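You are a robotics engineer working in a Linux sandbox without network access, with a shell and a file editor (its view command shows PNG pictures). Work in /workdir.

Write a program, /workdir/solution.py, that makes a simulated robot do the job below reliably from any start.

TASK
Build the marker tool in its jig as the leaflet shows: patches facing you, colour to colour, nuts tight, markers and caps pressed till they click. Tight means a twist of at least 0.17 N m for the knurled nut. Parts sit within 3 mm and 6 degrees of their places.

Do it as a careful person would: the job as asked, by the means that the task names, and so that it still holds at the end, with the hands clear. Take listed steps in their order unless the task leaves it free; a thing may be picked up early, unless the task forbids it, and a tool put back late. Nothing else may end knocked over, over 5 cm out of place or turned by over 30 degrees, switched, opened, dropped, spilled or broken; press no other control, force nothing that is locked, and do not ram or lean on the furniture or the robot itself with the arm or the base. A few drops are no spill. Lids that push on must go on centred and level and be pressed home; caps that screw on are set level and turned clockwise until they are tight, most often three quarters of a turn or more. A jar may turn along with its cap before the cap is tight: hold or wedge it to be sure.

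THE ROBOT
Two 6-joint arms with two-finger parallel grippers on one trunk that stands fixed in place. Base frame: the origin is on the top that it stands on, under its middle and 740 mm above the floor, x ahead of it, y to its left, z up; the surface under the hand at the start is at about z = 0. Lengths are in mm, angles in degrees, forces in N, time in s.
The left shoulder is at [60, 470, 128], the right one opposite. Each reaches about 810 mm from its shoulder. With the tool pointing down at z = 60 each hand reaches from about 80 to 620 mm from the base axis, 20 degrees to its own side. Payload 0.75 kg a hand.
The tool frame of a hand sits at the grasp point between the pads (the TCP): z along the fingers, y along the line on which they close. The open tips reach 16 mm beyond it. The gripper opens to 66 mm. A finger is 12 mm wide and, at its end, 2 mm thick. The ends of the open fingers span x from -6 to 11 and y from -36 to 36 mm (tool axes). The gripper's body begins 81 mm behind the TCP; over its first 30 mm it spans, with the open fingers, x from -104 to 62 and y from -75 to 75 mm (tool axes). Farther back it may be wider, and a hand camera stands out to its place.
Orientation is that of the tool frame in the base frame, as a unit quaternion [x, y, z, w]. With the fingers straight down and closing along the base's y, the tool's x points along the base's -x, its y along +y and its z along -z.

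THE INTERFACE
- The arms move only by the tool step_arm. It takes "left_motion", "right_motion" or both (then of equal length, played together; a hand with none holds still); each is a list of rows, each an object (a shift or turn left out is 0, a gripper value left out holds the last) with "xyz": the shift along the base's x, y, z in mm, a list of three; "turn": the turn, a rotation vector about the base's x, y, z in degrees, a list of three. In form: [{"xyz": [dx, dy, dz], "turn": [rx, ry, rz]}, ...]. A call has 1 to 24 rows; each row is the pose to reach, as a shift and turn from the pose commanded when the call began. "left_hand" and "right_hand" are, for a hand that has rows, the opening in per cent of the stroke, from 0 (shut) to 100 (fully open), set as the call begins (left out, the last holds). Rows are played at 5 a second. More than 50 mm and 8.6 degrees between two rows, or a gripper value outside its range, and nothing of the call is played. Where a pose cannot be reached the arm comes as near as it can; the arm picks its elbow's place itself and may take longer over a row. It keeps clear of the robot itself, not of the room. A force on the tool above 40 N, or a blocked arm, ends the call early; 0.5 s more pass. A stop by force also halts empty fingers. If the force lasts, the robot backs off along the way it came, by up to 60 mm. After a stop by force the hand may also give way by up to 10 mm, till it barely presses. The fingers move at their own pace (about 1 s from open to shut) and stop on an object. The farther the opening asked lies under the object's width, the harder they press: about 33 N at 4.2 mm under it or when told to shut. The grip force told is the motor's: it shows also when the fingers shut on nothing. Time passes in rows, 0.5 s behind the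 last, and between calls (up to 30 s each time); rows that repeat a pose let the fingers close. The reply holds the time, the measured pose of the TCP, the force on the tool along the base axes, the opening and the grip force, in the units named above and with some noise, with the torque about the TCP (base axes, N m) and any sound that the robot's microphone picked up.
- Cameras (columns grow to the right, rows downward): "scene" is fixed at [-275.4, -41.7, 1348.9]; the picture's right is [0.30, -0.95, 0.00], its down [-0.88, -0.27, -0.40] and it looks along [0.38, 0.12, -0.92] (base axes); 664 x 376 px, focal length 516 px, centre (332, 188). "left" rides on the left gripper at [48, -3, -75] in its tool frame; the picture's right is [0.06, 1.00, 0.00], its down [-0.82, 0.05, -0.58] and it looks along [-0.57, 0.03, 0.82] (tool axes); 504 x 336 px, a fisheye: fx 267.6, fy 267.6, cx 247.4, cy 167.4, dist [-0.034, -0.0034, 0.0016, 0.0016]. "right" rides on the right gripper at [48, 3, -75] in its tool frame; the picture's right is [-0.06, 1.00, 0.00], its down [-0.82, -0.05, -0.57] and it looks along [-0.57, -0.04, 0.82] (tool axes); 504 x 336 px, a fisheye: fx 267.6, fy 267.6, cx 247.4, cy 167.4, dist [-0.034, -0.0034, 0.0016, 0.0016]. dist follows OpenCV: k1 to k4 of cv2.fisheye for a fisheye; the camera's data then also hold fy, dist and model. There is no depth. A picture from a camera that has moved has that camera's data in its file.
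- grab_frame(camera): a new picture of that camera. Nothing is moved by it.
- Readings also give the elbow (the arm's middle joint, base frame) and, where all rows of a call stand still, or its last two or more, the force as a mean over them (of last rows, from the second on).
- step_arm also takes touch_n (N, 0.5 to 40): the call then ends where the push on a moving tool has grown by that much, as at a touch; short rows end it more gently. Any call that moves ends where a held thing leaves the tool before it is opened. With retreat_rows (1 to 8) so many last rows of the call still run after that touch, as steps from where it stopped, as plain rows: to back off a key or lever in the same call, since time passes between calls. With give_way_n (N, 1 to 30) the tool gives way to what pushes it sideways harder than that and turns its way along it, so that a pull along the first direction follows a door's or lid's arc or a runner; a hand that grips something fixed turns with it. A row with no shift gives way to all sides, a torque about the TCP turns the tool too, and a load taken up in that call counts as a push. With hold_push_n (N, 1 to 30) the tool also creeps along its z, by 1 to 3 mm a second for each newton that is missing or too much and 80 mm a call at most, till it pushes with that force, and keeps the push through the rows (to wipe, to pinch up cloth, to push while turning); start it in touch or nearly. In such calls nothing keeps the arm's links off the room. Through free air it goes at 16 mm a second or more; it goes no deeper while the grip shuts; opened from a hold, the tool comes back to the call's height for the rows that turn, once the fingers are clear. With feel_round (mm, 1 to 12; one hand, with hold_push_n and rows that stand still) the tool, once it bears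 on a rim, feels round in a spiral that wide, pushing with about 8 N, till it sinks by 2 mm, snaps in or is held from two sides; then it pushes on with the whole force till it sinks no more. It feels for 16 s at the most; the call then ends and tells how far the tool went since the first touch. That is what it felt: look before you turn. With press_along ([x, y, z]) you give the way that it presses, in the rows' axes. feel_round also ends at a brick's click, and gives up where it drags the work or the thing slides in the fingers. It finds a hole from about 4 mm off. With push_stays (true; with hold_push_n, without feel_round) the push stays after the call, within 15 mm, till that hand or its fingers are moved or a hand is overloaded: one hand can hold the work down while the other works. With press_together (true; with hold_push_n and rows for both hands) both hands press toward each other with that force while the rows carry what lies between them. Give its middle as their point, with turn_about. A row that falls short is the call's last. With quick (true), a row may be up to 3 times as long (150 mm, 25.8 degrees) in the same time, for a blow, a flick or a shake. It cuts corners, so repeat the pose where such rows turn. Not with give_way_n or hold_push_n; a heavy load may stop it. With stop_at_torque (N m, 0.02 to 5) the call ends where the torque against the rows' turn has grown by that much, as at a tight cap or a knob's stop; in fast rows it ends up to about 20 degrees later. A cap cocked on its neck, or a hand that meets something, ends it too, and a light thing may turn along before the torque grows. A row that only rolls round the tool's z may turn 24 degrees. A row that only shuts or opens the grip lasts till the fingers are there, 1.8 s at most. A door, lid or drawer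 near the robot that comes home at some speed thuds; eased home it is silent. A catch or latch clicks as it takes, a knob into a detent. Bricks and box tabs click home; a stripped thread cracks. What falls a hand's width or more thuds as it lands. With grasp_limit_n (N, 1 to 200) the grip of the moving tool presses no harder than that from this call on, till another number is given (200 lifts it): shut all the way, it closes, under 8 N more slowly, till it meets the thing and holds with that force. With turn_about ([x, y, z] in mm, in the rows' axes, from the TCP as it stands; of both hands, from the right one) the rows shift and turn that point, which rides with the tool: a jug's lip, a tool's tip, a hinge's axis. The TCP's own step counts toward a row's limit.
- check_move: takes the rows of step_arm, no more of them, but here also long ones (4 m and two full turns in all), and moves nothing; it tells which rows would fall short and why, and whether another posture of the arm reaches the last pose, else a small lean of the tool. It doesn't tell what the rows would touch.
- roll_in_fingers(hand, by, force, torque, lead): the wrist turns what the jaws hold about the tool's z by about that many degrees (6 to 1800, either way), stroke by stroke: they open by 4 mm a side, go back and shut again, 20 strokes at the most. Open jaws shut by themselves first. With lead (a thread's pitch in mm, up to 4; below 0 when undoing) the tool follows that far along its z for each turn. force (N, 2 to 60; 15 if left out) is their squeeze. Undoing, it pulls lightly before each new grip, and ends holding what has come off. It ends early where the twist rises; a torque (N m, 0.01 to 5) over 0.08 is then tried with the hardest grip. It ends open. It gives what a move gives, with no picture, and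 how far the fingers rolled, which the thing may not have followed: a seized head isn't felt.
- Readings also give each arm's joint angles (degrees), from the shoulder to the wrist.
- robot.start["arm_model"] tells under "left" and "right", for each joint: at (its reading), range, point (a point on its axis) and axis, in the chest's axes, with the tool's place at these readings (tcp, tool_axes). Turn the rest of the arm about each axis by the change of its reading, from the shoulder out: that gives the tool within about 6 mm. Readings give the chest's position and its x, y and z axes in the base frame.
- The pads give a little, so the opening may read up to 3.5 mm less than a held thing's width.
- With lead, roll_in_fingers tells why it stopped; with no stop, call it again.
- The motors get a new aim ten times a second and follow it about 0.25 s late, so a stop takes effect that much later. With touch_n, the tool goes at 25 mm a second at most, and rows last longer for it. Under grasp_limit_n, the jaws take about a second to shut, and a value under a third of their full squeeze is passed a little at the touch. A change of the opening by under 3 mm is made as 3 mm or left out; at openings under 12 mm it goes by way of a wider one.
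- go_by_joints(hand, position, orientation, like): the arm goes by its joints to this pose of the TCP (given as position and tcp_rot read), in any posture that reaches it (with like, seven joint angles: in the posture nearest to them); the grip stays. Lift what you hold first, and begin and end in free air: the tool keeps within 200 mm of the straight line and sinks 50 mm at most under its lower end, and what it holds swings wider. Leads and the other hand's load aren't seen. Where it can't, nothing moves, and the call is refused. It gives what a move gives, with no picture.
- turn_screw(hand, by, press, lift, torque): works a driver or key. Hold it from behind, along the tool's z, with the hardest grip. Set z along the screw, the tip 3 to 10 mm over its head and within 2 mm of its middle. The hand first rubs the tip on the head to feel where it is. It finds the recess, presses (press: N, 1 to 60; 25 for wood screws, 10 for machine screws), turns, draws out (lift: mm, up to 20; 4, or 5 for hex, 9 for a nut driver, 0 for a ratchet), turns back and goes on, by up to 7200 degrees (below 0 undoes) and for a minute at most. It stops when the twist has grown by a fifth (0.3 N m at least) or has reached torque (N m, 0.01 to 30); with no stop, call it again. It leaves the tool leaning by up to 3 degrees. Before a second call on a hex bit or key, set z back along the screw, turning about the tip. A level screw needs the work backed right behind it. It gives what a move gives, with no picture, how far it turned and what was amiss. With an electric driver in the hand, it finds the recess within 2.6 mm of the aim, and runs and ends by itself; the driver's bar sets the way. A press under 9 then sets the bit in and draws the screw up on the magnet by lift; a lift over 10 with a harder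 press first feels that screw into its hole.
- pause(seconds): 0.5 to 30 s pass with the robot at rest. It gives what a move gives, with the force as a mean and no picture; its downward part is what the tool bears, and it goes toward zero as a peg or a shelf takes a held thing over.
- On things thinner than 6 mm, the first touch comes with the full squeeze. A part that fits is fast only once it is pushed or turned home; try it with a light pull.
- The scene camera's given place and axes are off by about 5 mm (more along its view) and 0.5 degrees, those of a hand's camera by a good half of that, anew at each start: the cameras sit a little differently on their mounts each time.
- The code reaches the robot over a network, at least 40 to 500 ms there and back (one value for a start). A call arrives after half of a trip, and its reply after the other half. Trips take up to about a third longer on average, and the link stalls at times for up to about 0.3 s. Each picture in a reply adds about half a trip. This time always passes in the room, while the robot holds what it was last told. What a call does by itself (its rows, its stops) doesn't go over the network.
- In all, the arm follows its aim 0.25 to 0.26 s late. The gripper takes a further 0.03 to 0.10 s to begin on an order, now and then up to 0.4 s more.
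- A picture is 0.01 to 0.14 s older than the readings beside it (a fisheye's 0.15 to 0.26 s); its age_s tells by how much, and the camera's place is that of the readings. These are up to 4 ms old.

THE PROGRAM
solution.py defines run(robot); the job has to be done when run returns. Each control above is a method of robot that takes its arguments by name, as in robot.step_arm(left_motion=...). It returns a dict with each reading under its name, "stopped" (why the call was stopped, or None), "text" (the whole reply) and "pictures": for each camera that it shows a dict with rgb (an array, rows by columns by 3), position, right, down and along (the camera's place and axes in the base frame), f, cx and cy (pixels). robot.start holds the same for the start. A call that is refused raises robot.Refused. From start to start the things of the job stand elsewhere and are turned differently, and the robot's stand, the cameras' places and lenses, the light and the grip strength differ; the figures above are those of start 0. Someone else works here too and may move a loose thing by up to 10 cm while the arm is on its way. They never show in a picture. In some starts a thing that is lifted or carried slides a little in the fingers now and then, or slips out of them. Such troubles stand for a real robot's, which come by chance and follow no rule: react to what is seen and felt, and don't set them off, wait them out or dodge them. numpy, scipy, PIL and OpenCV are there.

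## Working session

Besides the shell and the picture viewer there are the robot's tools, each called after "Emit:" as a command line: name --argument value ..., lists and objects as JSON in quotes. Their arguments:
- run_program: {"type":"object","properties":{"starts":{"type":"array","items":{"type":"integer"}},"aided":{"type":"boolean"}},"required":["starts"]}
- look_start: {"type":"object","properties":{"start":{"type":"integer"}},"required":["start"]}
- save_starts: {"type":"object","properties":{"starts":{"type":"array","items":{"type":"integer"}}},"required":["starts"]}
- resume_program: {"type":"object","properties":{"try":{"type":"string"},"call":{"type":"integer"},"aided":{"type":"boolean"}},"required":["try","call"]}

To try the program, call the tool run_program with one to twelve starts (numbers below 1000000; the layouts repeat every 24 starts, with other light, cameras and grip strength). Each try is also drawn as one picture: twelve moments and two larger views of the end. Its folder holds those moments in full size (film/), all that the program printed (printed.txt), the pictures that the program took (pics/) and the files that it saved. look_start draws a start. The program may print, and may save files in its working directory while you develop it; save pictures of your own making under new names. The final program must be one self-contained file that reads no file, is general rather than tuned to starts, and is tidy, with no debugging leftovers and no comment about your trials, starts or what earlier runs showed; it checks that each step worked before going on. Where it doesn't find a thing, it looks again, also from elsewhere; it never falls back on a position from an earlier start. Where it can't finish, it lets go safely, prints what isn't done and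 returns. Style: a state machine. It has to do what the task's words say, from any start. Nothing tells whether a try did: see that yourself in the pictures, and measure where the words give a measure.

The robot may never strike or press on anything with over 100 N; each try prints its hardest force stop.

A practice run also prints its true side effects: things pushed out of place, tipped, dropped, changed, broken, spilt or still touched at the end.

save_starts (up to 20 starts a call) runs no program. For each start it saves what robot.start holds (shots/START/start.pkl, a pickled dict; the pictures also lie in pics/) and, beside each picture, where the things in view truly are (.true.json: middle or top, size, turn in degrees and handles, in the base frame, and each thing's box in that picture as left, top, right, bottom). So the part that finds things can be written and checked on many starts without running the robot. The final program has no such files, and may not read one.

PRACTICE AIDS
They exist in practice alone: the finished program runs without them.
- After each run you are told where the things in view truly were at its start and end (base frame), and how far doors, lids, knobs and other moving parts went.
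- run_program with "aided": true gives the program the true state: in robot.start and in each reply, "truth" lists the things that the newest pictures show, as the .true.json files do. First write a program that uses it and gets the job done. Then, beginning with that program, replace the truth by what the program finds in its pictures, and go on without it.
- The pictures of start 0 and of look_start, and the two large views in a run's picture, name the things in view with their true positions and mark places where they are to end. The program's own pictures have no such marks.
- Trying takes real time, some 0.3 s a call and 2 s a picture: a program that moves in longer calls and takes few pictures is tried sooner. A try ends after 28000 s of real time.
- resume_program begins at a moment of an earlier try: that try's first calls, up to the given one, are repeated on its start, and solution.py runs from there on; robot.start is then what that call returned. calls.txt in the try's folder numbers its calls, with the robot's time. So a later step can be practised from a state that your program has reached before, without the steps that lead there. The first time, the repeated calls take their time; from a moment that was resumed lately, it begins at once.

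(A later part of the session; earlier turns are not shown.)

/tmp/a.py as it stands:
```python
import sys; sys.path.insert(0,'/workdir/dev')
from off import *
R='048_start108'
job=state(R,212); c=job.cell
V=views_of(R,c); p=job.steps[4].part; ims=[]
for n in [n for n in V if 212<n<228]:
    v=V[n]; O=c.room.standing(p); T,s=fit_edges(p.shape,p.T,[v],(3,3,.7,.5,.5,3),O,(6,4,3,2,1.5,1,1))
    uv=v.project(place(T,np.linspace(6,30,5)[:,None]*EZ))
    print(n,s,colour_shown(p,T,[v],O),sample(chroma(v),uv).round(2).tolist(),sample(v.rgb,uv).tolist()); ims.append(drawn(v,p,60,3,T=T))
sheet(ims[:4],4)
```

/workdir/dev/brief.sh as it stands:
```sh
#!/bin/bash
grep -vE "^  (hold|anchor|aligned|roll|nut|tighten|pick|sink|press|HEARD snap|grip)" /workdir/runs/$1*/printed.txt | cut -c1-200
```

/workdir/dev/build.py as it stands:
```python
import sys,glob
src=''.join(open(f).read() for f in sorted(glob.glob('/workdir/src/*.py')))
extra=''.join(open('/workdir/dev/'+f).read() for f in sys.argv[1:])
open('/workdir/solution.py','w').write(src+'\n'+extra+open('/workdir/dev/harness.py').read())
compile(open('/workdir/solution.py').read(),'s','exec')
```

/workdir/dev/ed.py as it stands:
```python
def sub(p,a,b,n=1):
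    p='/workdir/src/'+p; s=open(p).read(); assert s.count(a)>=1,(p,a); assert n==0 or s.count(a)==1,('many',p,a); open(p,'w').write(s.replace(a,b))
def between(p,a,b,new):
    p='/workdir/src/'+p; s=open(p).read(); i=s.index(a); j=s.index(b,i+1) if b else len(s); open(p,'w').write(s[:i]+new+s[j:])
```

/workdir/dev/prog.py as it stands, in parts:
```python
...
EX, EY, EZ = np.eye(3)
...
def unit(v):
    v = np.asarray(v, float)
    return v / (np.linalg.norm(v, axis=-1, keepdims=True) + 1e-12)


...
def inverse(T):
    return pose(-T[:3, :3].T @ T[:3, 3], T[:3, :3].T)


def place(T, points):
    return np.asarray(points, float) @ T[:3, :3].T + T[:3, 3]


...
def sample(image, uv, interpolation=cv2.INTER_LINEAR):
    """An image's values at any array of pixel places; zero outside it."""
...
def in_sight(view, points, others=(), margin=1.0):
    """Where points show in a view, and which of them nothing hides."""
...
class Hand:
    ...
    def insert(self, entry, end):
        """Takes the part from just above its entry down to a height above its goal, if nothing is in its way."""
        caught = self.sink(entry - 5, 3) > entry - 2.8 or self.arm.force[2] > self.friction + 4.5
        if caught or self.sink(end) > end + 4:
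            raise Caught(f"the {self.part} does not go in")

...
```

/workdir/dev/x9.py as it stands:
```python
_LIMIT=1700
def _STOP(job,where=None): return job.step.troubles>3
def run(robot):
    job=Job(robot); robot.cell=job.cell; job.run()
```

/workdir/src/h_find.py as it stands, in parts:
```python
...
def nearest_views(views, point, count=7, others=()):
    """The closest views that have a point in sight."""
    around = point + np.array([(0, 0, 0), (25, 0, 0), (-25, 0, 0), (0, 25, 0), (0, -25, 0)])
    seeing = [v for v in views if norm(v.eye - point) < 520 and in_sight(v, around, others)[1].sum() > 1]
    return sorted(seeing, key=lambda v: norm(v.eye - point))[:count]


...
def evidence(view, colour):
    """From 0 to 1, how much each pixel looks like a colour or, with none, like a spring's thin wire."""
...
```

View /workdir/v/a.png

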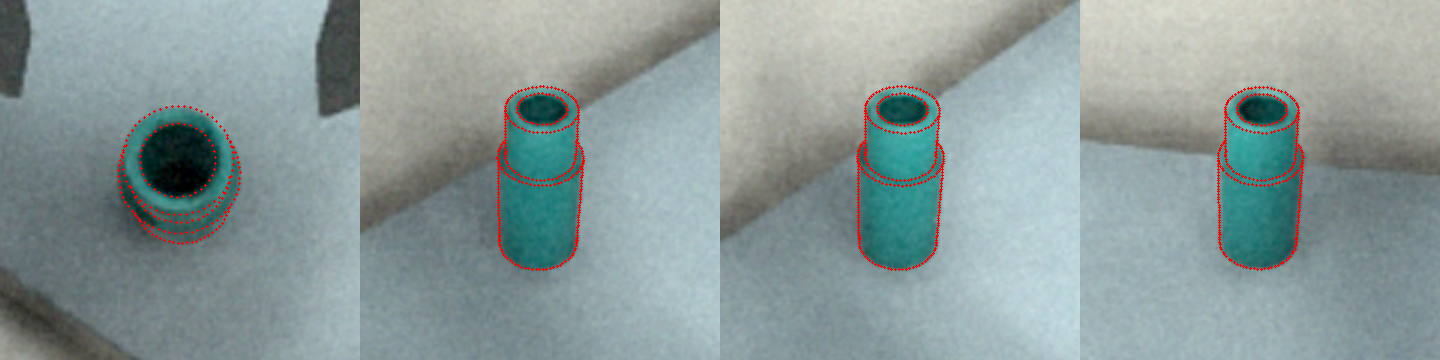

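```bash
cd /workdir; cat > /tmp/e.py <<'E'
import sys; sys.path.insert(0,'/workdir/dev')
from ed import *
between('h_find.py','    z0, z1 = thing.shape.rounds[0, 2:4]',None,'''    z0, z1, r = thing.shape.rounds[0, 2:]
    points, total, count = np.linspace(z0 + 4, z1 - 4, 12)[:, None] * EZ, 0.0, 0.2
    for view in nearest_views(views, place(T, points[-1]), 6, others):
        toward = unit(place(inverse(T), view.eye) - points[-1]) * (1, 1, 0)
        uv, seen = in_sight(view, place(T, points + 0.8 * r * unit(toward)), others, 3.0)
        total += toward @ toward * sample(evidence(view, thing.colour), uv[seen]).sum()
        count += toward @ toward * seen.sum()
    return total / count
''')
E
python3 /tmp/e.py; python3 /tmp/a.py | cut -c1-50; python3 dev/build.py x9.py
```

```text
214 0.5646699461942684 0.5398756538988961 [[-1.110
217 0.640774677035486 0.9700438314971032 [[-1.4400
219 0.6669447764727108 0.9697073697603279 [[-1.289
221 0.6334472193727767 0.9700070838223059 [[-1.370
223 0.5312503620889847 0.4937099366333637 [[-0.529
225 0.6014004304292996 0.6899580488572375 [[-1.009
```

Emit:
run_program --starts '[132]' --aided true

```text
start 132: the program ran to its end; ended at 2146 s after 1129 calls; force stops 0; side effects: none; picture: runs/049_start132/film.png
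truly, at the start (base frame, mm): tool housing middle [334.0, 108.0, 49.0], turned -87.0 degrees; retaining plate middle [251.0, 372.0, 21.0], turned -95.0 degrees; coil spring middle [181.0, 501.0, 15.0], turned -14.0 degrees; orange plunger middle [416.0, 8.0, 25.0], turned -58.0 degrees; coil spring middle [228.0, 206.0, 25.0], turned -110.0 degrees; purple plunger middle [374.0, 276.0, 25.0], turned 12.0 degrees; coil spring middle [314.0, 228.0, 15.0], turned -117.0 degrees; teal plunger middle [388.0, 552.0, 25.0], turned -152.0 degrees; orange marker middle [324.0, -116.0, 69.0], turned 93.0 degrees; orange marker cap middle [298.0, -175.0, 16.0], turned -88.0 degrees; purple marker middle [326.0, -168.0, 69.0], turned 93.0 degrees; purple marker cap middle [417.0, 80.0, 8.0], turned 29.0 degrees; teal marker middle [321.0, -64.0, 69.0], turned 93.0 degrees; teal marker cap middle [117.0, -127.0, 8.0], turned 169.0 degrees; knurled nut middle [430.0, -106.0, 8.0], turned 143.0 degrees; knurled nut middle [489.0, -152.0, 8.0], turned -85.0 degrees
truly, at the end (base frame, mm): tool housing middle [220.0, 165.0, 59.0], turned -90.0 degrees; retaining plate middle [219.0, 165.0, 95.0], turned -90.0 degrees; orange plunger middle [219.0, 194.0, 81.0], turned -104.0 degrees; purple plunger middle [219.0, 165.0, 81.0], turned -42.0 degrees; teal plunger middle [220.0, 135.0, 81.0], turned -177.0 degrees; orange marker middle [219.0, 194.0, 127.0], turned 45.0 degrees; orange marker cap middle [219.0, 194.0, 175.0], turned 76.0 degrees; purple marker middle [219.0, 165.0, 127.0], turned -15.0 degrees; purple marker cap middle [219.0, 165.0, 175.0], turned 1.0 degrees; teal marker middle [220.0, 135.0, 127.0], turned 91.0 degrees; teal marker cap middle [220.0,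 135.0, 175.0], turned 33.0 degrees; knurled nut middle [220.0, 231.0, 108.0], turned 96.0 degrees; knurled nut middle [220.0, 99.0, 108.0], turned -157.0 degrees; contour slice middle [275.0, -360.0, 31.0], turned -91.0 degrees; contour slice middle [385.0, -360.0, 43.0], turned -89.0 degrees; peg board middle [220.0, 375.0, 10.0], turned -95.0 degrees
left  cost 13.1 lean 55 35.2 27.2
  pick purple cap [ 0.    0.59  3.76  7.14 -0.11  0.56] 1.03
  pick purple cap [-0.08 -0.2  -0.02 -0.28 -0.02  0.1 ] 0.97
  grip 14.3 [ 0.75  0.26  0.34 -0.12 -0.03 -0.03]
  hold [-2.13 -0.12  1.74  0.34 -7.23 -0.38] 0.72 14.3
  hold [-1.73 -0.07  3.51  0.15 -0.95 -0.2 ] 0.7 14.3
  anchor [0. 0. 0.] [ 1.09 -1.77 -0.25] 0.4 4.4
  hold [-1.61 -0.15  3.26  0.28 -1.32 -0.38] 0.69 14.3
  anchor [0. 0. 0.] [ 0.77 -1.76 -0.44] 0.37 4.4
  aligned [-0.29 -0.26 38.58] [-0.04 -0.01  0.12]
  sink 17.0 [-0.33  0.06 16.14  0.29 -0.13  0.14] [ 1.6 -0.7  3.9] None
  sink 4 [ 0.22  0.09  3.75  0.16 -0.04  0.03] [ 1.4 -1.9  5. ] None
  sink -1 [ 0.18 -0.84  1.56 -0.15  0.28  0.29] [ 3.1 -1.4 12.1] None
  press 10 [ 0.15 -0.63 -1.19 -0.19  0.54  0.31] [ 1.5   0.35 15.27] None
  HEARD snap
  press 16 [ 0.08 -1.   -2.66 -0.26  0.68  0.22] [ 2.23 -0.3  19.68] None
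  check [ 0.56 -1.82 -0.85  0.38  0.25  0.  ] 0.72
[1068 t=2012] purple cap
  inspect orange cap 2 0.66 -0.4704972682988894
orange cap right aside cost 9.5 lean 90 66 66
  pick orange cap [-0.68 -0.92  1.17  1.03 -0.12  2.25] 0.85
  pick orange cap [-0.69 -0.05  1.09  2.    0.04  1.19] 0.91
  grip 48.9 [ 0.16  0.15 -0.52 -0.26  0.03  0.03]
  hold [ 0.33  0.   -0.21  0.82 -0.   -0.5 ] 0.79 48.9
  hold [ 0.49 -0.   -1.18  0.27 -0.   -0.3 ] 0.71 48.6
  sink -0.3 [-0.7   0.62  2.16  0.33 -0.1   0.15] [0.9 1.6 9.9] None
[1090 t=2063] orange cap
  inspect orange cap 2 0.78 0.1750958024197598
orange cap left  cost 14.6 lean 55 35.2 35.2
  pick orange cap [-0.64  1.26  1.43 -0.01  1.65 -0.86] 1.04
  pick orange cap [ 0.05  0.05  0.23 -0.   -0.19 -0.04] 1.06
  grip 14.3 [-0.23 -0.   -0.34  0.02 -0.06 -0.17]
  hold [-1.09  0.23 -0.63 -0.09 -0.69  0.12] 0.82 14.3
  hold [-1.01  0.23 -0.59 -0.11 -0.63  0.16] 0.72 14.3
  anchor [0. 0. 0.] [ 1.14 -0.33 -0.24] 0.47 4.16
  hold [-1.    0.28 -0.6  -0.14 -0.62  0.2 ] 0.68 14.3
  anchor [0. 0. 0.] [ 1.28 -0.09 -0.58] 0.46 4.16
  aligned [ 0.8   0.27 38.27] [-0.11 -0.08  0.09]
  sink 17.0 [ 0.05  0.11 16.99 -0.16  0.15  0.16] [1.5 0.4 4.7] None
  sink 4 [-1.08 -0.94  4.03 -0.17  0.04 -0.15] [0.5 1.3 5.4] None
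  sink -1 [-0.26 -1.24  0.31 -0.21 -0.1  -0.04] [0.2 0.5 7. ] None
  press 10 [ 0.17 -1.3  -0.1  -0.44  0.36  0.4 ] [-0.77  0.31 13.7 ] None
  HEARD snap
  press 16 [-0.85 -1.76 -1.14 -0.47  0.82  0.56] [-3.54  1.7  15.53] None
  check [ 1.44  0.01 -0.68 -0.16  0.17 -0.  ] 0.71
[1128 t=2140] orange cap
the marker tool is built
real 1443 s cpu 126 s
```

```bash
cd /workdir; dev/brief.sh 049 | cut -c1-140
```

```text
965 747 [41 23 33 38 48 33  9 47 72 66 35 57 38 49 47  6 18 11 33 43] [0.06 0.05 0.06 0.02 0.02 0.02]
1172 964 [49 25 44 59 52 40 23 48 86 77 45 72 51 71 49 16 27 24 46 60] [0.08 0.06 0.11 0.02 0.02 0.02]
[]
[45 t=84] housing
  inspect spring [231. 206.  25.] False 2 0.67
spring left aside cost 5.1 lean 10 40.4 40.4
[68 t=167] spring
housing left  cost 3.5 lean 0 54 54
  check [-0.44  0.39 -0.3   0.22 -0.12  0.07] 0.69
[99 t=219] housing
  inspect spring [406.55 451.93  15.  ] False 2 0.02
trouble: there is no spring where one was thought to be
[103 t=232] spring
  found spring [409.55 351.93  15.  ]
[111 t=249] spring
  inspect spring [409.55 351.93  15.  ] False 2 0.7
spring left  cost 4.6 lean 0 40.4 40.4
  glints True
[141 t=307] spring
  inspect spring [315. 229.  15.] False 2 0.68
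spring left  cost 5.0 lean 0 40.4 40.4
  glints True
[171 t=361] spring
  inspect spring [182. 502.  15.] False 2 0.63
spring left aside cost 17.4 lean 20 40.4 40.4
[192 t=414] spring
  inspect spring [358.17 159.33  15.  ] False 2 0.74
spring left  cost 4.6 lean 0 40.4 40.4
trouble: the spring does not go in
[220 t=468] spring
  inspect spring [360.   155.82  15.  ] False 2 0.75
spring left  cost 4.6 lean 0 40.4 40.4
trouble: the spring does not go in
[257 t=534] spring
  inspect spring [360.13 155.46  15.  ] False 2 0.72
spring left  cost 4.6 lean 0 40.4 40.4
trouble: the spring does not go in
[288 t=592] spring
  inspect spring [359.05 155.41  15.  ] False 2 0.69
spring left  cost 4.6 lean 0 40.4 40.4
  glints True
[315 t=641] spring
teal plunger left  cost 7.3 lean 12 38 38
  check [-0.24 -0.34  0.01  0.12 -0.09  0.  ] 0.65
[341 t=686] teal plunger
purple plunger left  cost 4.5 lean 0 38 38
  check [ 0.51  0.02  0.05  0.04 -0.13  0.  ] 0.59
[367 t=730] purple plunger
orange plunger left  cost 5.3 lean 12 38 38
  check [-0.31 -0.63 -0.82  0.31 -0.16  0.  ] 0.69
[392 t=771] orange plunger
plate left  cost 4.6 lean 0 54 54
  check [-0.8   0.39 -0.17 -0.21 -0.23 -0.15] 0.72
[417 t=811] plate
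nut right aside cost 3.6 lean 0 43.2 43.2
[434 t=847] nut
nut left  cost 4.2 lean 0 43.2 43.2
  nudge 1.33 6.17 [ 2.57 -2.55  6.09] [-3.47 13.94  0.47]
  check [-0.23  0.12  4.33  0.02 -0.12 -0.  ] 0.55
  check [ 0.98 -0.29  0.11 -0.06 -0.21 -0.  ] 0.63
[630 t=1197] nut
nut right aside cost 3.6 lean 0 43.2 43.2
[651 t=1239] nut
nut left  cost 4.1 lean 0 43.2 43.2
  nudge 0.68 6.88 [-0.26 -0.31  9.43] [  4.84 -17.47  -0.41]
  check [-0.33 -0.2   2.91  0.09 -0.13  0.  ] 0.55
  check [ 0.18 -0.61  0.28  0.05 -0.07  0.  ] 0.6
[862 t=1609] nut
teal marker left  cost 4.7 lean 15 31.4 31.4
  check [-0.62  0.04 -0.94  0.08  0.4   0.  ] 0.51
[895 t=1666] teal marker
purple marker left  cost 16.0 lean 55 23.4 31.4
  check [ 0.58 -0.85 -0.89  0.05  0.13  0.  ] 0.41
[923 t=1718] purple marker
orange marker left  cost 6.7 lean 25 31.4 31.4
  check [ 1.31 -0.26  0.09 -0.03 -0.24 -0.  ] 0.55
[953 t=1769] orange marker
  inspect teal cap 2 0.61 -0.3486077560312445
teal cap right aside cost 4.0 lean 90 35.2 35.2
[976 t=1820] teal cap
  inspect teal cap 2 0.77 0.1209723052522078
teal cap left  cost 15.9 lean 65 35.2 27.2
  check [ 0.64 -1.43 -1.25  0.34  0.34 -0.  ] 0.72
[1011 t=1893] teal cap
  inspect purple cap 2 0.84 0.14326539829338042
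purple cap left aside cost 4.8 lean 100 35.2 35.2
[1037 t=1952] purple cap
  inspect purple cap 2 0.92 0.3577964534351872
purple cap left  cost 13.1 lean 55 35.2 27.2
  check [ 0.56 -1.82 -0.85  0.38  0.25  0.  ] 0.72
[1068 t=2012] purple cap
  inspect orange cap 2 0.66 -0.4704972682988894
orange cap right aside cost 9.5 lean 90 66 66
[1090 t=2063] orange cap
  inspect orange cap 2 0.78 0.1750958024197598
orange cap left  cost 14.6 lean 55 35.2 35.2
  check [ 1.44  0.01 -0.68 -0.16  0.17 -0.  ] 0.71
[1128 t=2140] orange cap
the marker tool is built
real 1443 s cpu 126 s
```

```bash
cd /workdir; ls; ls runs | tail -5; wc -l src/*.py
```

```text
dev
pics
runs
shots
solution.py
src
start0
v
045_start84
046_start84
047_start84
048_start108
049_start132
   214 src/a_core.py
   187 src/b_arm.py
   189 src/c_view.py
   134 src/d_shapes.py
   107 src/e_fit.py
    47 src/f_parts.py
   146 src/g_room.py
   443 src/h_find.py
   214 src/i_grasp.py
   174 src/k_cell.py
   227 src/l_hands.py
   281 src/m_job.py
  2363 total
```

```bash
cd /workdir; cat src/l_hands.py
```

```text
# ------------------------------------------------------------------ handling

STROKE = 160.0
TIGHT = 0.28  # N m as read, of which the wrist's own friction takes up to 0.08


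class Lost(Trouble):
    """A part is not where it was thought to be."""


class Caught(Trouble):
    """A part has met the rim of its place."""


class Hand:
    """One arm taking one part and bringing it somewhere, by a plan."""

    def __init__(self, cell, part, plan):
        self.cell, self.room, self.part, self.plan, self.arm = cell, cell.room, part, plan, plan.arm
        self.goal, self.taken = plan.target, None
        self.friction = 0.0  # the upward force that is read while the hand sinks freely

    @property
    def holding(self):
        return self.arm.opening == 0 and -5 < self.arm.width - self.plan.grasp.width < 2.5

    @property
    def part_pose(self):
        return self.arm.T @ self.arm.hold

    @property
    def height(self):
        return self.part_pose[2, 3] - self.goal[2, 3]

    def tool_at(self, above):
        """The tool's pose with the part at a height above its goal."""
        return shifted(self.goal, above * EZ) @ inverse(self.arm.hold)

    def pick(self):
        arm, part, plan = self.arm, self.part, self.plan
        spin = inverse(part.T) @ plan.source
        tool = lambda: part.T @ spin @ inverse(plan.grasp.hold)
        self.cell.travel(arm, reachable(arm, backed(tool(), HOVER)), width=plan.opening)
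        views = []
        for distance in (20, 0):
            views.append(self.cell.picture(arm))
            T, sure = refit(part, views, self.room.standing(part))
            print("  pick", part, twist_between(part.T, T), round(sure, 2))  # DEV
            if sure < 0.4:
                raise Lost(f"the {part} is not where it was")
            part.T = T
            if part.kind == "cap" and open_end_lead(part, views, self.room.standing(part)) < -0.1:
                part.T = end_for_end(part)
                raise Trouble(f"the {part} lies the other way round")
            arm.move(backed(tool(), distance), 14, rest=2)
        arm.settle(tool(), side=0.9, height=0.9, tries=4)
        arm.grip(0, 5, grasp_limit_n=200)
        hold = inverse(arm.T) @ part.T @ spin
        print("  grip", arm.width, twist_between(plan.grasp.hold, hold))  # DEV
        if not self.holding:
            raise Lost(f"the {part} is not between the fingers")
        self.taken = shifted(hold, -place(hold, self.plan.grasp.point)[1] * EY)
        arm.load, arm.hold = part, self.taken

    def lift(self):
        self.arm.move(shifted(self.arm.T, GRIPS[self.part.kind][3] * EZ), 12, rest=2)
        self.look()

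    def resume(self):
        """Takes a part that was gripped in its place as fitted, however it is turned about its axis."""
        R = self.part_pose[:3, :3]
        self.goal = pose(self.goal[:3, 3], turn_onto(R[:, 2], self.goal[:3, 2]) @ R)

    def look(self):
        """Takes a picture, and from it how the part sits in the fingers."""
        arm, part = self.arm, self.part
        view = self.cell.picture(arm)
        if not self.holding:
            raise Lost(f"the {part} has left the fingers")
        hold, sure = held_part(view, part, self.taken, self.plan.grasp.point)
        print("  hold", twist_between(self.taken, hold), round(sure, 2), arm.width)  # DEV
        if sure > 0.25:
            arm.hold = hold
        return view

    def carry(self, rise):
        self.cell.travel(self.arm, reachable(self.arm, self.tool_at(rise)))

    def align(self, entry, anchor, offset):
        """Brings the part to just above where it enters, measuring it against the anchor on the way."""
        arm, planned = self.arm, self.plan.target
        tip = 65 * EZ * (self.part.kind == "housing")
        self.friction = 2.0
        for above, side in ((entry + 11, 2.0), (entry + 4, 0.7)):
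            arm.move(self.tool_at(above), 14, rest=2)
            self.friction = min(max(self.friction, arm.force[2]), 6.0)
            arm.settle(self.tool_at(above), place(arm.hold, tip), side, 2.0, 3)
            view = self.look()
            expected = self.cell.drift(view) @ anchor.T
            T, share = fit_edges(anchor.shape, expected, [view], (0.7, 0.7, 0.5, 0.1, 0.1, 0.2), self.room.standing(anchor))
            shift = place((T if share > 0.2 else expected) @ inverse(anchor.T), planned[:3, 3]) - planned[:3, 3]
            self.goal = shifted(planned, shift + offset)
            print("  anchor", expected[:3, 3] - anchor.T[:3, 3], shift, round(share, 2), self.friction)  # DEV
        arm.settle(self.tool_at(entry + 3), place(arm.hold, tip), 0.4, 1.5)
        print("  aligned", place(self.part_pose, tip) - place(self.goal, tip), turn_of(self.part_pose[:3, :3] @ self.goal[:3, :3].T))  # DEV

    def sink(self, above, speed=4.0):
        """Lowers the part toward a height above its goal. Returns the height that it gets to."""
        reply = self.arm.move(self.tool_at(above), speed, free=False)
        print("  sink", above, twist_between(self.goal, self.part_pose), self.arm.force, reply["stopped"])  # DEV
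        if not self.holding:
            raise Lost(f"the {self.part} has left the fingers")
        return self.height

    def insert(self, entry, end):
        """Takes the part from just above its entry down to a height above its goal, if nothing is in its way."""
        caught = self.sink(entry - 5, 3) > entry - 2.8 or self.arm.force[2] > self.friction + 4.5
        if caught or self.sink(end) > end + 4:
            raise Caught(f"the {self.part} does not go in")

    def start_thread(self, inward):
        """Sets a nut on its stud and gives it a first turn. A nudge then tells whether the stud holds it."""
        arm = self.arm
        self.sink(4.5, 3)
        turns = np.arange(0, min(arm.q[5] + STROKE, 150), 7.0)
        path = [arm.solve(twisted(self.tool_at(4.5), np.r_[0, 0, 0, 0, 0, -a], self.goal[:3, 3]), arm.q) for a in turns]
        arm.follow([q for q in path if q is not None], free=False)
        before, height = arm.T, self.height
        arm.move(shifted(before, 4.5 * inward + 0.5 * EZ), 3, rest=2, free=False)
        give = -arm.miss(before) @ inward
        print("  nudge", round(give, 2), round(height, 2), self.part_pose[:3, 3] - self.goal[:3, 3], arm.force)  # DEV
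        if give > 2.7:
            raise Caught("the nut does not go onto its stud")
        arm.move(before, 3, free=False)

    def press(self):
        """Presses the part straight down, harder and harder, till it clicks. Returns whether it did."""
        arm, before = self.arm, self.cell.clicks
        self.sink(-1, 3)
        touch = arm.aim_q
        for force in (10, 16, 22, 27, 32):
            if self.cell.clicks > before or arm.force[2] > 32:
                break
            aims = arm.subdivide([touch + arm.bend(-force * EZ, self.part_pose[:3, 3])], 3)
            stopped = arm.play(aims + aims[-1:] * 2)["stopped"]
            print("  press", force, twist_between(self.goal, self.part_pose), arm.force, stopped)  # DEV
            if stopped:
                raise Trouble(f"pressing the {self.part} was stopped: {stopped}")
        arm.play(arm.subdivide([touch], 6))
        return self.cell.clicks > before

    def roll(self, q6, step, **options):
        """Turns the last joint alone, by a step a row."""
        first = self.arm.aim_q
        angles = np.linspace(first[5], q6, math.ceil(abs(q6 - first[5]) / step) + 2)[1:]
        reply = self.arm.play([np.r_[first[:5], angle] for angle in (*angles, q6)], **options)
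        if options: print("  roll", round(self.arm.q[5]), self.arm.force, self.arm.torque, (reply["stopped"] or "")[:70])  # DEV
        return reply

    def regrip(self, q6, force):
        """Lets go of a nut on its stud, looks where it is and takes it again with the wrist turned back."""
        arm, nut = self.arm, self.part
        arm.grip(34, 3)
        nut.T, share = fit_edges(nut.shape, nut.T, [self.cell.picture(arm)], (0.7, 0.7, 2, 1, 1, 1), reaches=(6, 4, 3, 2, 1.5, 1))
        print("  nut", twist_between(self.goal, nut.T), round(share, 2), arm.T[:3, 3] - nut.T[:3, 3])  # DEV
        nut.T = shifted(self.goal, np.clip(nut.T[2, 3] - self.goal[2, 3], 0, 6) * EZ)
        self.roll(q6, 22)
        arm.settle(pose(nut.T[:3, 3] + self.plan.grasp.hold[2, 3] * EZ, arm.T[:3, :3]), side=1, height=1.2, tries=3)
        arm.grip(0, 3, grasp_limit_n=force)
        if not self.holding:
            raise Lost("the nut is not on its stud")

    def screw(self):
        """Spins a nut down its stud, stroke by stroke, and tightens it on its seat."""
        self.arm.load = None
        for _ in range(12):
            self.regrip(STROKE, 15)
            if self.roll(-STROKE, 20, stop_at_torque=0.15)["stopped"] and self.tighten():
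                return
        raise Trouble("the nut does not get tight")

    def tighten(self):
        """Turns the nut slowly with a firm grip. Returns whether it bears the twist."""
        arm, firm = self.arm, 0
        self.regrip(60, 200)
        for _ in range(12):
            self.roll(arm.aim_q[5] - 3, 3)
            firm = firm + 1 if arm.torque[2] > TIGHT else 0
            print("  tighten", arm.torque[2])  # DEV
            if firm == 2:
                self.roll(arm.q[5], 3)
                return True
        return False

    def set_down(self):
        self.carry(50)
        self.arm.move(self.tool_at(12), 14, rest=2)
        self.look()
        self.arm.settle(self.tool_at(5), side=2, height=1.5, tries=2)
        self.sink(-0.3, 3)
        self.release()

    def put_back(self):
        self.goal, self.plan.release = self.plan.source, self.plan.opening
        self.set_down()

    def release(self):
        arm = self.arm
        arm.grip(None, 2)
        arm.load = None
        arm.grip(self.plan.release, 4, grasp_limit_n=200)
        arm.move(backed(arm.T, HOVER), 12, rest=2)

    def withdraw(self, rise):
        """Takes the hand out of a tight place, with the part if it still holds it. Returns whether it does."""
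        arm = self.arm
        arm.grip(None, 2)
        if not self.holding:
            arm.load = None
        if arm.load is None and arm.opening == 0 and arm.width > 2:
            arm.grip(arm.width + 10, 4, grasp_limit_n=200)
        T = backed(arm.T, HOVER) if arm.load is None else shifted(arm.T, np.clip(rise - self.height, 0, 70) * EZ)
        if self.room.clearance(arm, arm.q, arm.width) < 15 and arm.line(T) is not None:
            arm.move(T, 10, rest=2)
        return arm.load is not None
```

```bash
cd /workdir; cat src/m_job.py
```

```text
# ------------------------------------------------------------------- the job

# For each kind: its height in the housing when let go, how far above that it enters, and its carrying height.
FITS = {"housing": (0, 10, 90), "spring": (64.5, 15.5, 45), "plunger": (46.5, 33.5, 65), "plate": (80, 18, 50),
        "nut": (90, 8, 40), "marker": (56, 40, 65), "cap": (142, 36, 60)}
CAP_NARROWS = 22.0  # how far above its place a cap meets the marker's shoulder
FASTENED = ("nut", "marker", "cap")
MOST_TROUBLES = 9


class Step:
    """A part, and where along the housing it belongs."""

    def __init__(self, part, x=0.0):
        self.part, self.x = part, x
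        self.done = self.let_in = self.lost = False
        self.troubles = self.catches = self.put_off = 0
        self.blanks = []


class Job:
    """The state machine. Each state is a method that returns the next one."""

    def __init__(self, robot):
        self.cell = cell = Cell(robot)
        self.room = cell.room
        coloured = lambda kind: [Step(cell.add(kind, None, colour), x) for colour, x in zip(COLOURS, BORES)][::-1]
        self.steps = ([Step(cell.add("housing", None))] + [Step(cell.add("spring", None), x) for x in BORES]
                      + coloured("plunger") + [Step(cell.add("plate", None))]
                      + [Step(cell.add("nut", None), x) for x in STUDS] + coloured("marker") + coloured("cap"))
        self.step, self.housing = self.steps[0], self.steps[0].part
        self.hand = self.trouble = None
        self.aside = False

    def run(self, state=None):
        state = state or self.survey
        for _ in range(60 * len(self.steps)):
            try:
                state = state()
            except (Trouble, self.cell.robot.Refused) as trouble:
                print(f"trouble: {trouble}")
                self.trouble, state = trouble, self.recover
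            if state is None:
                break
        undone = [str(step.part) for step in self.steps if not step.done]
        print("not done: " + ", ".join(undone) if undone else "the marker tool is built")

    @property
    def part(self):
        return self.step.part

    @property
    def goal(self):
        frame = self.housing.T if self.steps[0].done else self.cell.jig.T @ pose(SEAT * EZ)
        return frame @ pose((self.step.x, 0, FITS[self.part.kind][0]))

    @property
    def anchor(self):
        """The thing that takes the part."""
        if self.part is self.housing:
            return self.cell.jig
        kind = {"marker": "plunger", "cap": "marker"}.get(self.part.kind, "housing")
        return next(s.part for s in self.steps if s.part.kind == kind and s.part.colour in (None, self.part.colour))

    def survey(self):
        parts = [step.part for step in self.steps]
        self.cell.survey()
        self.cell.detect(parts, self.cell.views)
        print([str(s.part) for s in self.steps if s.part.T is None])  # DEV
        self.cell.fill_rack([part for part in parts if part.kind == "marker"])
        return self.choose

    def choose(self):
        self.hand = None
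        _keep(self.cell.robot, self, str(self.step and self.step.part))  # DEV
        pending = [step for step in self.steps if not step.done]
        if not pending:
            return self.finish
        pending.sort(key=lambda step: (list(FITS).index(step.part.kind), step.put_off))
        unseen = [step for step in pending if step.part.T is None and step.troubles < 2]
        in_the_way = [step for step in pending[1:] if pending[0].part is self.housing and self.on_jig(step.part)]
        self.step = (unseen + in_the_way + pending)[0]
        self.aside = self.step is not pending[0]
        if _STOP(self): return None  # DEV
        return self.search if self.step.lost or self.part.T is None else self.inspect

    def is_at_goal(self, aside, above):
        """Whether the part stands within some way of its place's axis, and no more than some way above it."""
        off = self.part.T[:3, 3] - self.goal[:3, 3]
        return not self.aside and norm(off[:2]) < aside and -10 < off[2] < above and not is_lying(self.part.T)

    def on_jig(self, part):
        return part.T is not None and np.all(np.abs(place(inverse(self.cell.jig.T), part.middle)[:2]) < (105, 50))

    def search(self):
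        """Looks for the part round where it was last seen, then all over the bench for all that is missing."""
        cell, part, step = self.cell, self.part, self.step
        if part.T is not None:
            x, y, _ = point = part.middle * (1, 1, 0)
            out = azimuth(point - cell.arm_for(point).shoulder)
            views = cell.look_at(point, out + np.array([-80, -25, 25, 80]), 230, self.room.things)
            cell.detect([part], views, (x - 140, x + 140, y - 140, y + 140), step.blanks)
        if part.T is None:
            missing = [s.part for s in self.steps if not s.done and s.part.T is None]
            cell.detect(missing, cell.comb(), blanks=step.blanks)
        if part.T is None:
            raise Trouble(f"the {part} was not found")
        print("  found", part, part.middle)  # DEV
        step.lost = False
        return self.choose

    def inspect(self):
        """Looks closely at a spring, which shows faintly, and at the ends of a part that lies."""
        part = self.part
        if part.kind == "spring":
            point = np.r_[part.middle[:2], support(self.room.standing(), part.middle[:2])]
            out = azimuth(point - self.cell.arm_for(point).shoulder)
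            views = self.cell.look_at(part.middle, (out - 50, out + 50), skip=[part], slant=22)
            found, sure = best_reading(views, ("spring",), None, self.room.standing(part), point)
            print("  inspect", part, found.middle, is_lying(found.T), len(views), round(sure, 2))  # DEV
            if sure < 0.4:
                self.step.blanks.append(part.middle)
                raise Lost("there is no spring where one was thought to be")
            part.T = found.T
        elif is_lying(part.T):
            views = [view for z, look in ((0, 0), (2 * part.shape.middle[2], 180)) for view in
                     self.cell.look_at(place(part.T, z * EZ), [azimuth(part.axis) + look], skip=[part], slant=22)]
            T, sure = refit(part, views, self.room.standing(part))
            if sure < 0.4:
                raise Lost(f"the {part} is not where it was")
            part.T = T
            print("  inspect", part, len(views), round(sure, 2), open_end_lead(part, views, self.room.standing(part)))  # DEV
            if part.kind != "marker" and open_end_lead(part, views, self.room.standing(part)) < 0:
                part.T = end_for_end(part)
        return self.plan

    def plan(self):
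        """Plans to bring the part to its place or, failing that, to where the left arm can get at it."""
        cell, part, rise = self.cell, self.part, FITS[self.part.kind][2]
        self.room.cramped = False
        plan = None if self.aside else plan_fit(self.room, cell.left, part, self.goal, rise)
        peers = [step for step in self.steps if step.part.kind == part.kind and not step.done]
        if plan is None and part.kind == "marker" and not self.aside and self.step.put_off < len(peers) - 1:
            self.step.put_off += 1
            return self.choose
        self.aside = plan is None
        arms = sorted(cell.arms, key=lambda arm: norm(part.middle - arm.shoulder))
        for self.room.cramped, tilt, arm in itertools.product((False, True), resting_tilts(part), arms):
            plan = plan or plan_aside(self.room, arm, cell.left, part, self.goal, rise, tilt)
        if plan is None:
            self.step.put_off += 1
            raise Trouble(f"there is no way to take the {part}")
        print(part, plan.arm.side, "aside" * self.aside, "cost %.1f lean %.0f" % (plan.cost, angle_between(plan.grasp.hold[:3, 2], -EZ)), plan.opening, plan.release)  # DEV
        self.hand = Hand(cell, part, plan)
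        return self.pick

    def pick(self):
        self.hand.pick()
        if self.part.kind in FASTENED and self.is_at_goal(3, 7):
            self.hand.resume()
            return self.screw if self.part.kind == "nut" else self.press
        self.hand.lift()
        return self.set_aside if self.aside else self.fit

    def set_aside(self):
        self.hand.set_down()
        return self.choose

    def put_back(self):
        """A spring turns in the fingers where it catches, so it is taken anew."""
        self.hand.put_back()
        return self.choose

    def fit(self):
        hand, kind = self.hand, self.part.kind
        _, entry, rise = FITS[kind]
        hand.carry(rise)
        hand.align(entry, self.anchor, 0.8 * heading(137 * self.step.catches) * (self.step.catches > 1))
        if _STOP(self, "aligned"): return None  # DEV
        if kind == "housing":
            hand.sink(3)
            hand.sink(-3)
        elif kind == "nut":
            hand.start_thread(-np.sign(self.step.x) * self.housing.T[:3, 0])
            return self.screw
        else:
            hand.insert(CAP_NARROWS if kind == "cap" else entry, 4 * (kind in FASTENED))
        return self.press if kind in FASTENED else self.let_go

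    def press(self):
        if not self.hand.press():
            self.hand.release()
            raise Trouble(f"the {self.part} did not click")
        return self.let_go

    def screw(self):
        self.hand.screw()
        return self.let_go

    def let_go(self):
        self.step.let_in = True
        self.hand.release()
        return self.check

    def check(self):
        """Makes sure by sight that the part is in its place."""
        cell, part, step = self.cell, self.part, self.step
        self.hand = None
        if part.kind == "spring":
            return self.check_spring
        goal, others = self.goal, self.room.standing(part)
        part.T = max(spins_of(part, goal), key=lambda T: np.trace(T[:3, :3].T @ part.T[:3, :3]))
        views = [] if part is self.housing else [cell.picture(cell.left)]
        for looks in ((-50, 50), (-90, 0)) if part is self.housing else ((), (-50, 50)):
            views += cell.look_at(part.middle + 10 * EZ, looks, 170, self.room.things, 22)
            for view in views:
                view.set_pose(inverse(cell.drift(view)) @ view.T)
            T, share = seated_pose(part, views, others)
            print("  check", twist_between(part.T, T), round(share, 2))  # DEV
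            off = T[:3, 3] - goal[:3, 3]
            seated = norm(off[:2]) < 2.8 and -5 < off[2] < 2.8 and angle_between(T[:3, 2], goal[:3, 2]) < 4
            if share > 0.3 and seated and (step.let_in or part.kind not in FASTENED):
                part.T = flat_pose(*T[:2, 3], SEAT, yaw_of(T)) if part is self.housing else part.T
                step.done = True
                return self.choose
        step.let_in = False
        if share > 0.3:
            part.T = T
            raise Trouble(f"the {part} is not seated")
        raise Lost(f"the {part} is not in its place")

    def check_spring(self):
        """Looks for the wire in the bore. In deep shade none shows; then it must have been let go inside."""
        cell, mouth = self.cell, self.housing.T @ pose((self.step.x, 0, HOUSING_TOP))
        seen = glints_in(mouth, cell.picture(cell.left))
        for look in (-60, 10, 80):
            seen = seen or any(glints_in(mouth, view) for view in cell.look_at(mouth[:3, 3], [look], 150, self.room.things, -12))
        print("  glints", seen)  # DEV
        if not seen and not self.step.let_in:
            raise Lost("the spring is not in its bore")
        self.part.T, self.step.done = None, True
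        return self.choose

    def recover(self):
        """Gets the hand clear, and goes on from what it holds."""
        step, hand = self.step, self.hand
        step.troubles += 1
        if step.troubles > MOST_TROUBLES:
            return {1: self.give_up, 2: self.give_up, 3: self.finish}.get(step.troubles - MOST_TROUBLES)
        if self.cell.jig is None:
            return self.survey
        taken = hand is not None and hand.taken is not None
        step.catches += isinstance(self.trouble, Caught)
        if hand is not None and hand.withdraw(FITS[self.part.kind][2]):
            if self.part.kind == "spring" and isinstance(self.trouble, Caught):
                return self.put_back
            return self.set_aside if self.aside else self.fit
        if taken and self.is_at_goal(30, 90):
            return self.check
        step.lost = taken or isinstance(self.trouble, Lost)
        if step.lost and self.part.T is not None:
            self.part.T = shifted(self.part.T, (10 - place(self.part.T, self.part.shape.rims)[:, 2].min()) * EZ)
        return self.choose

    def give_up(self):
        """Puts back a part that is still in the hand."""
        hand = self.hand
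        if hand is not None and hand.withdraw(FITS[self.part.kind][2]):
            hand.put_back()
        return self.finish

    def finish(self):
        for arm in self.cell.arms:
            self.cell.park(arm)
        return None


def run(robot):
    Job(robot).run()
```

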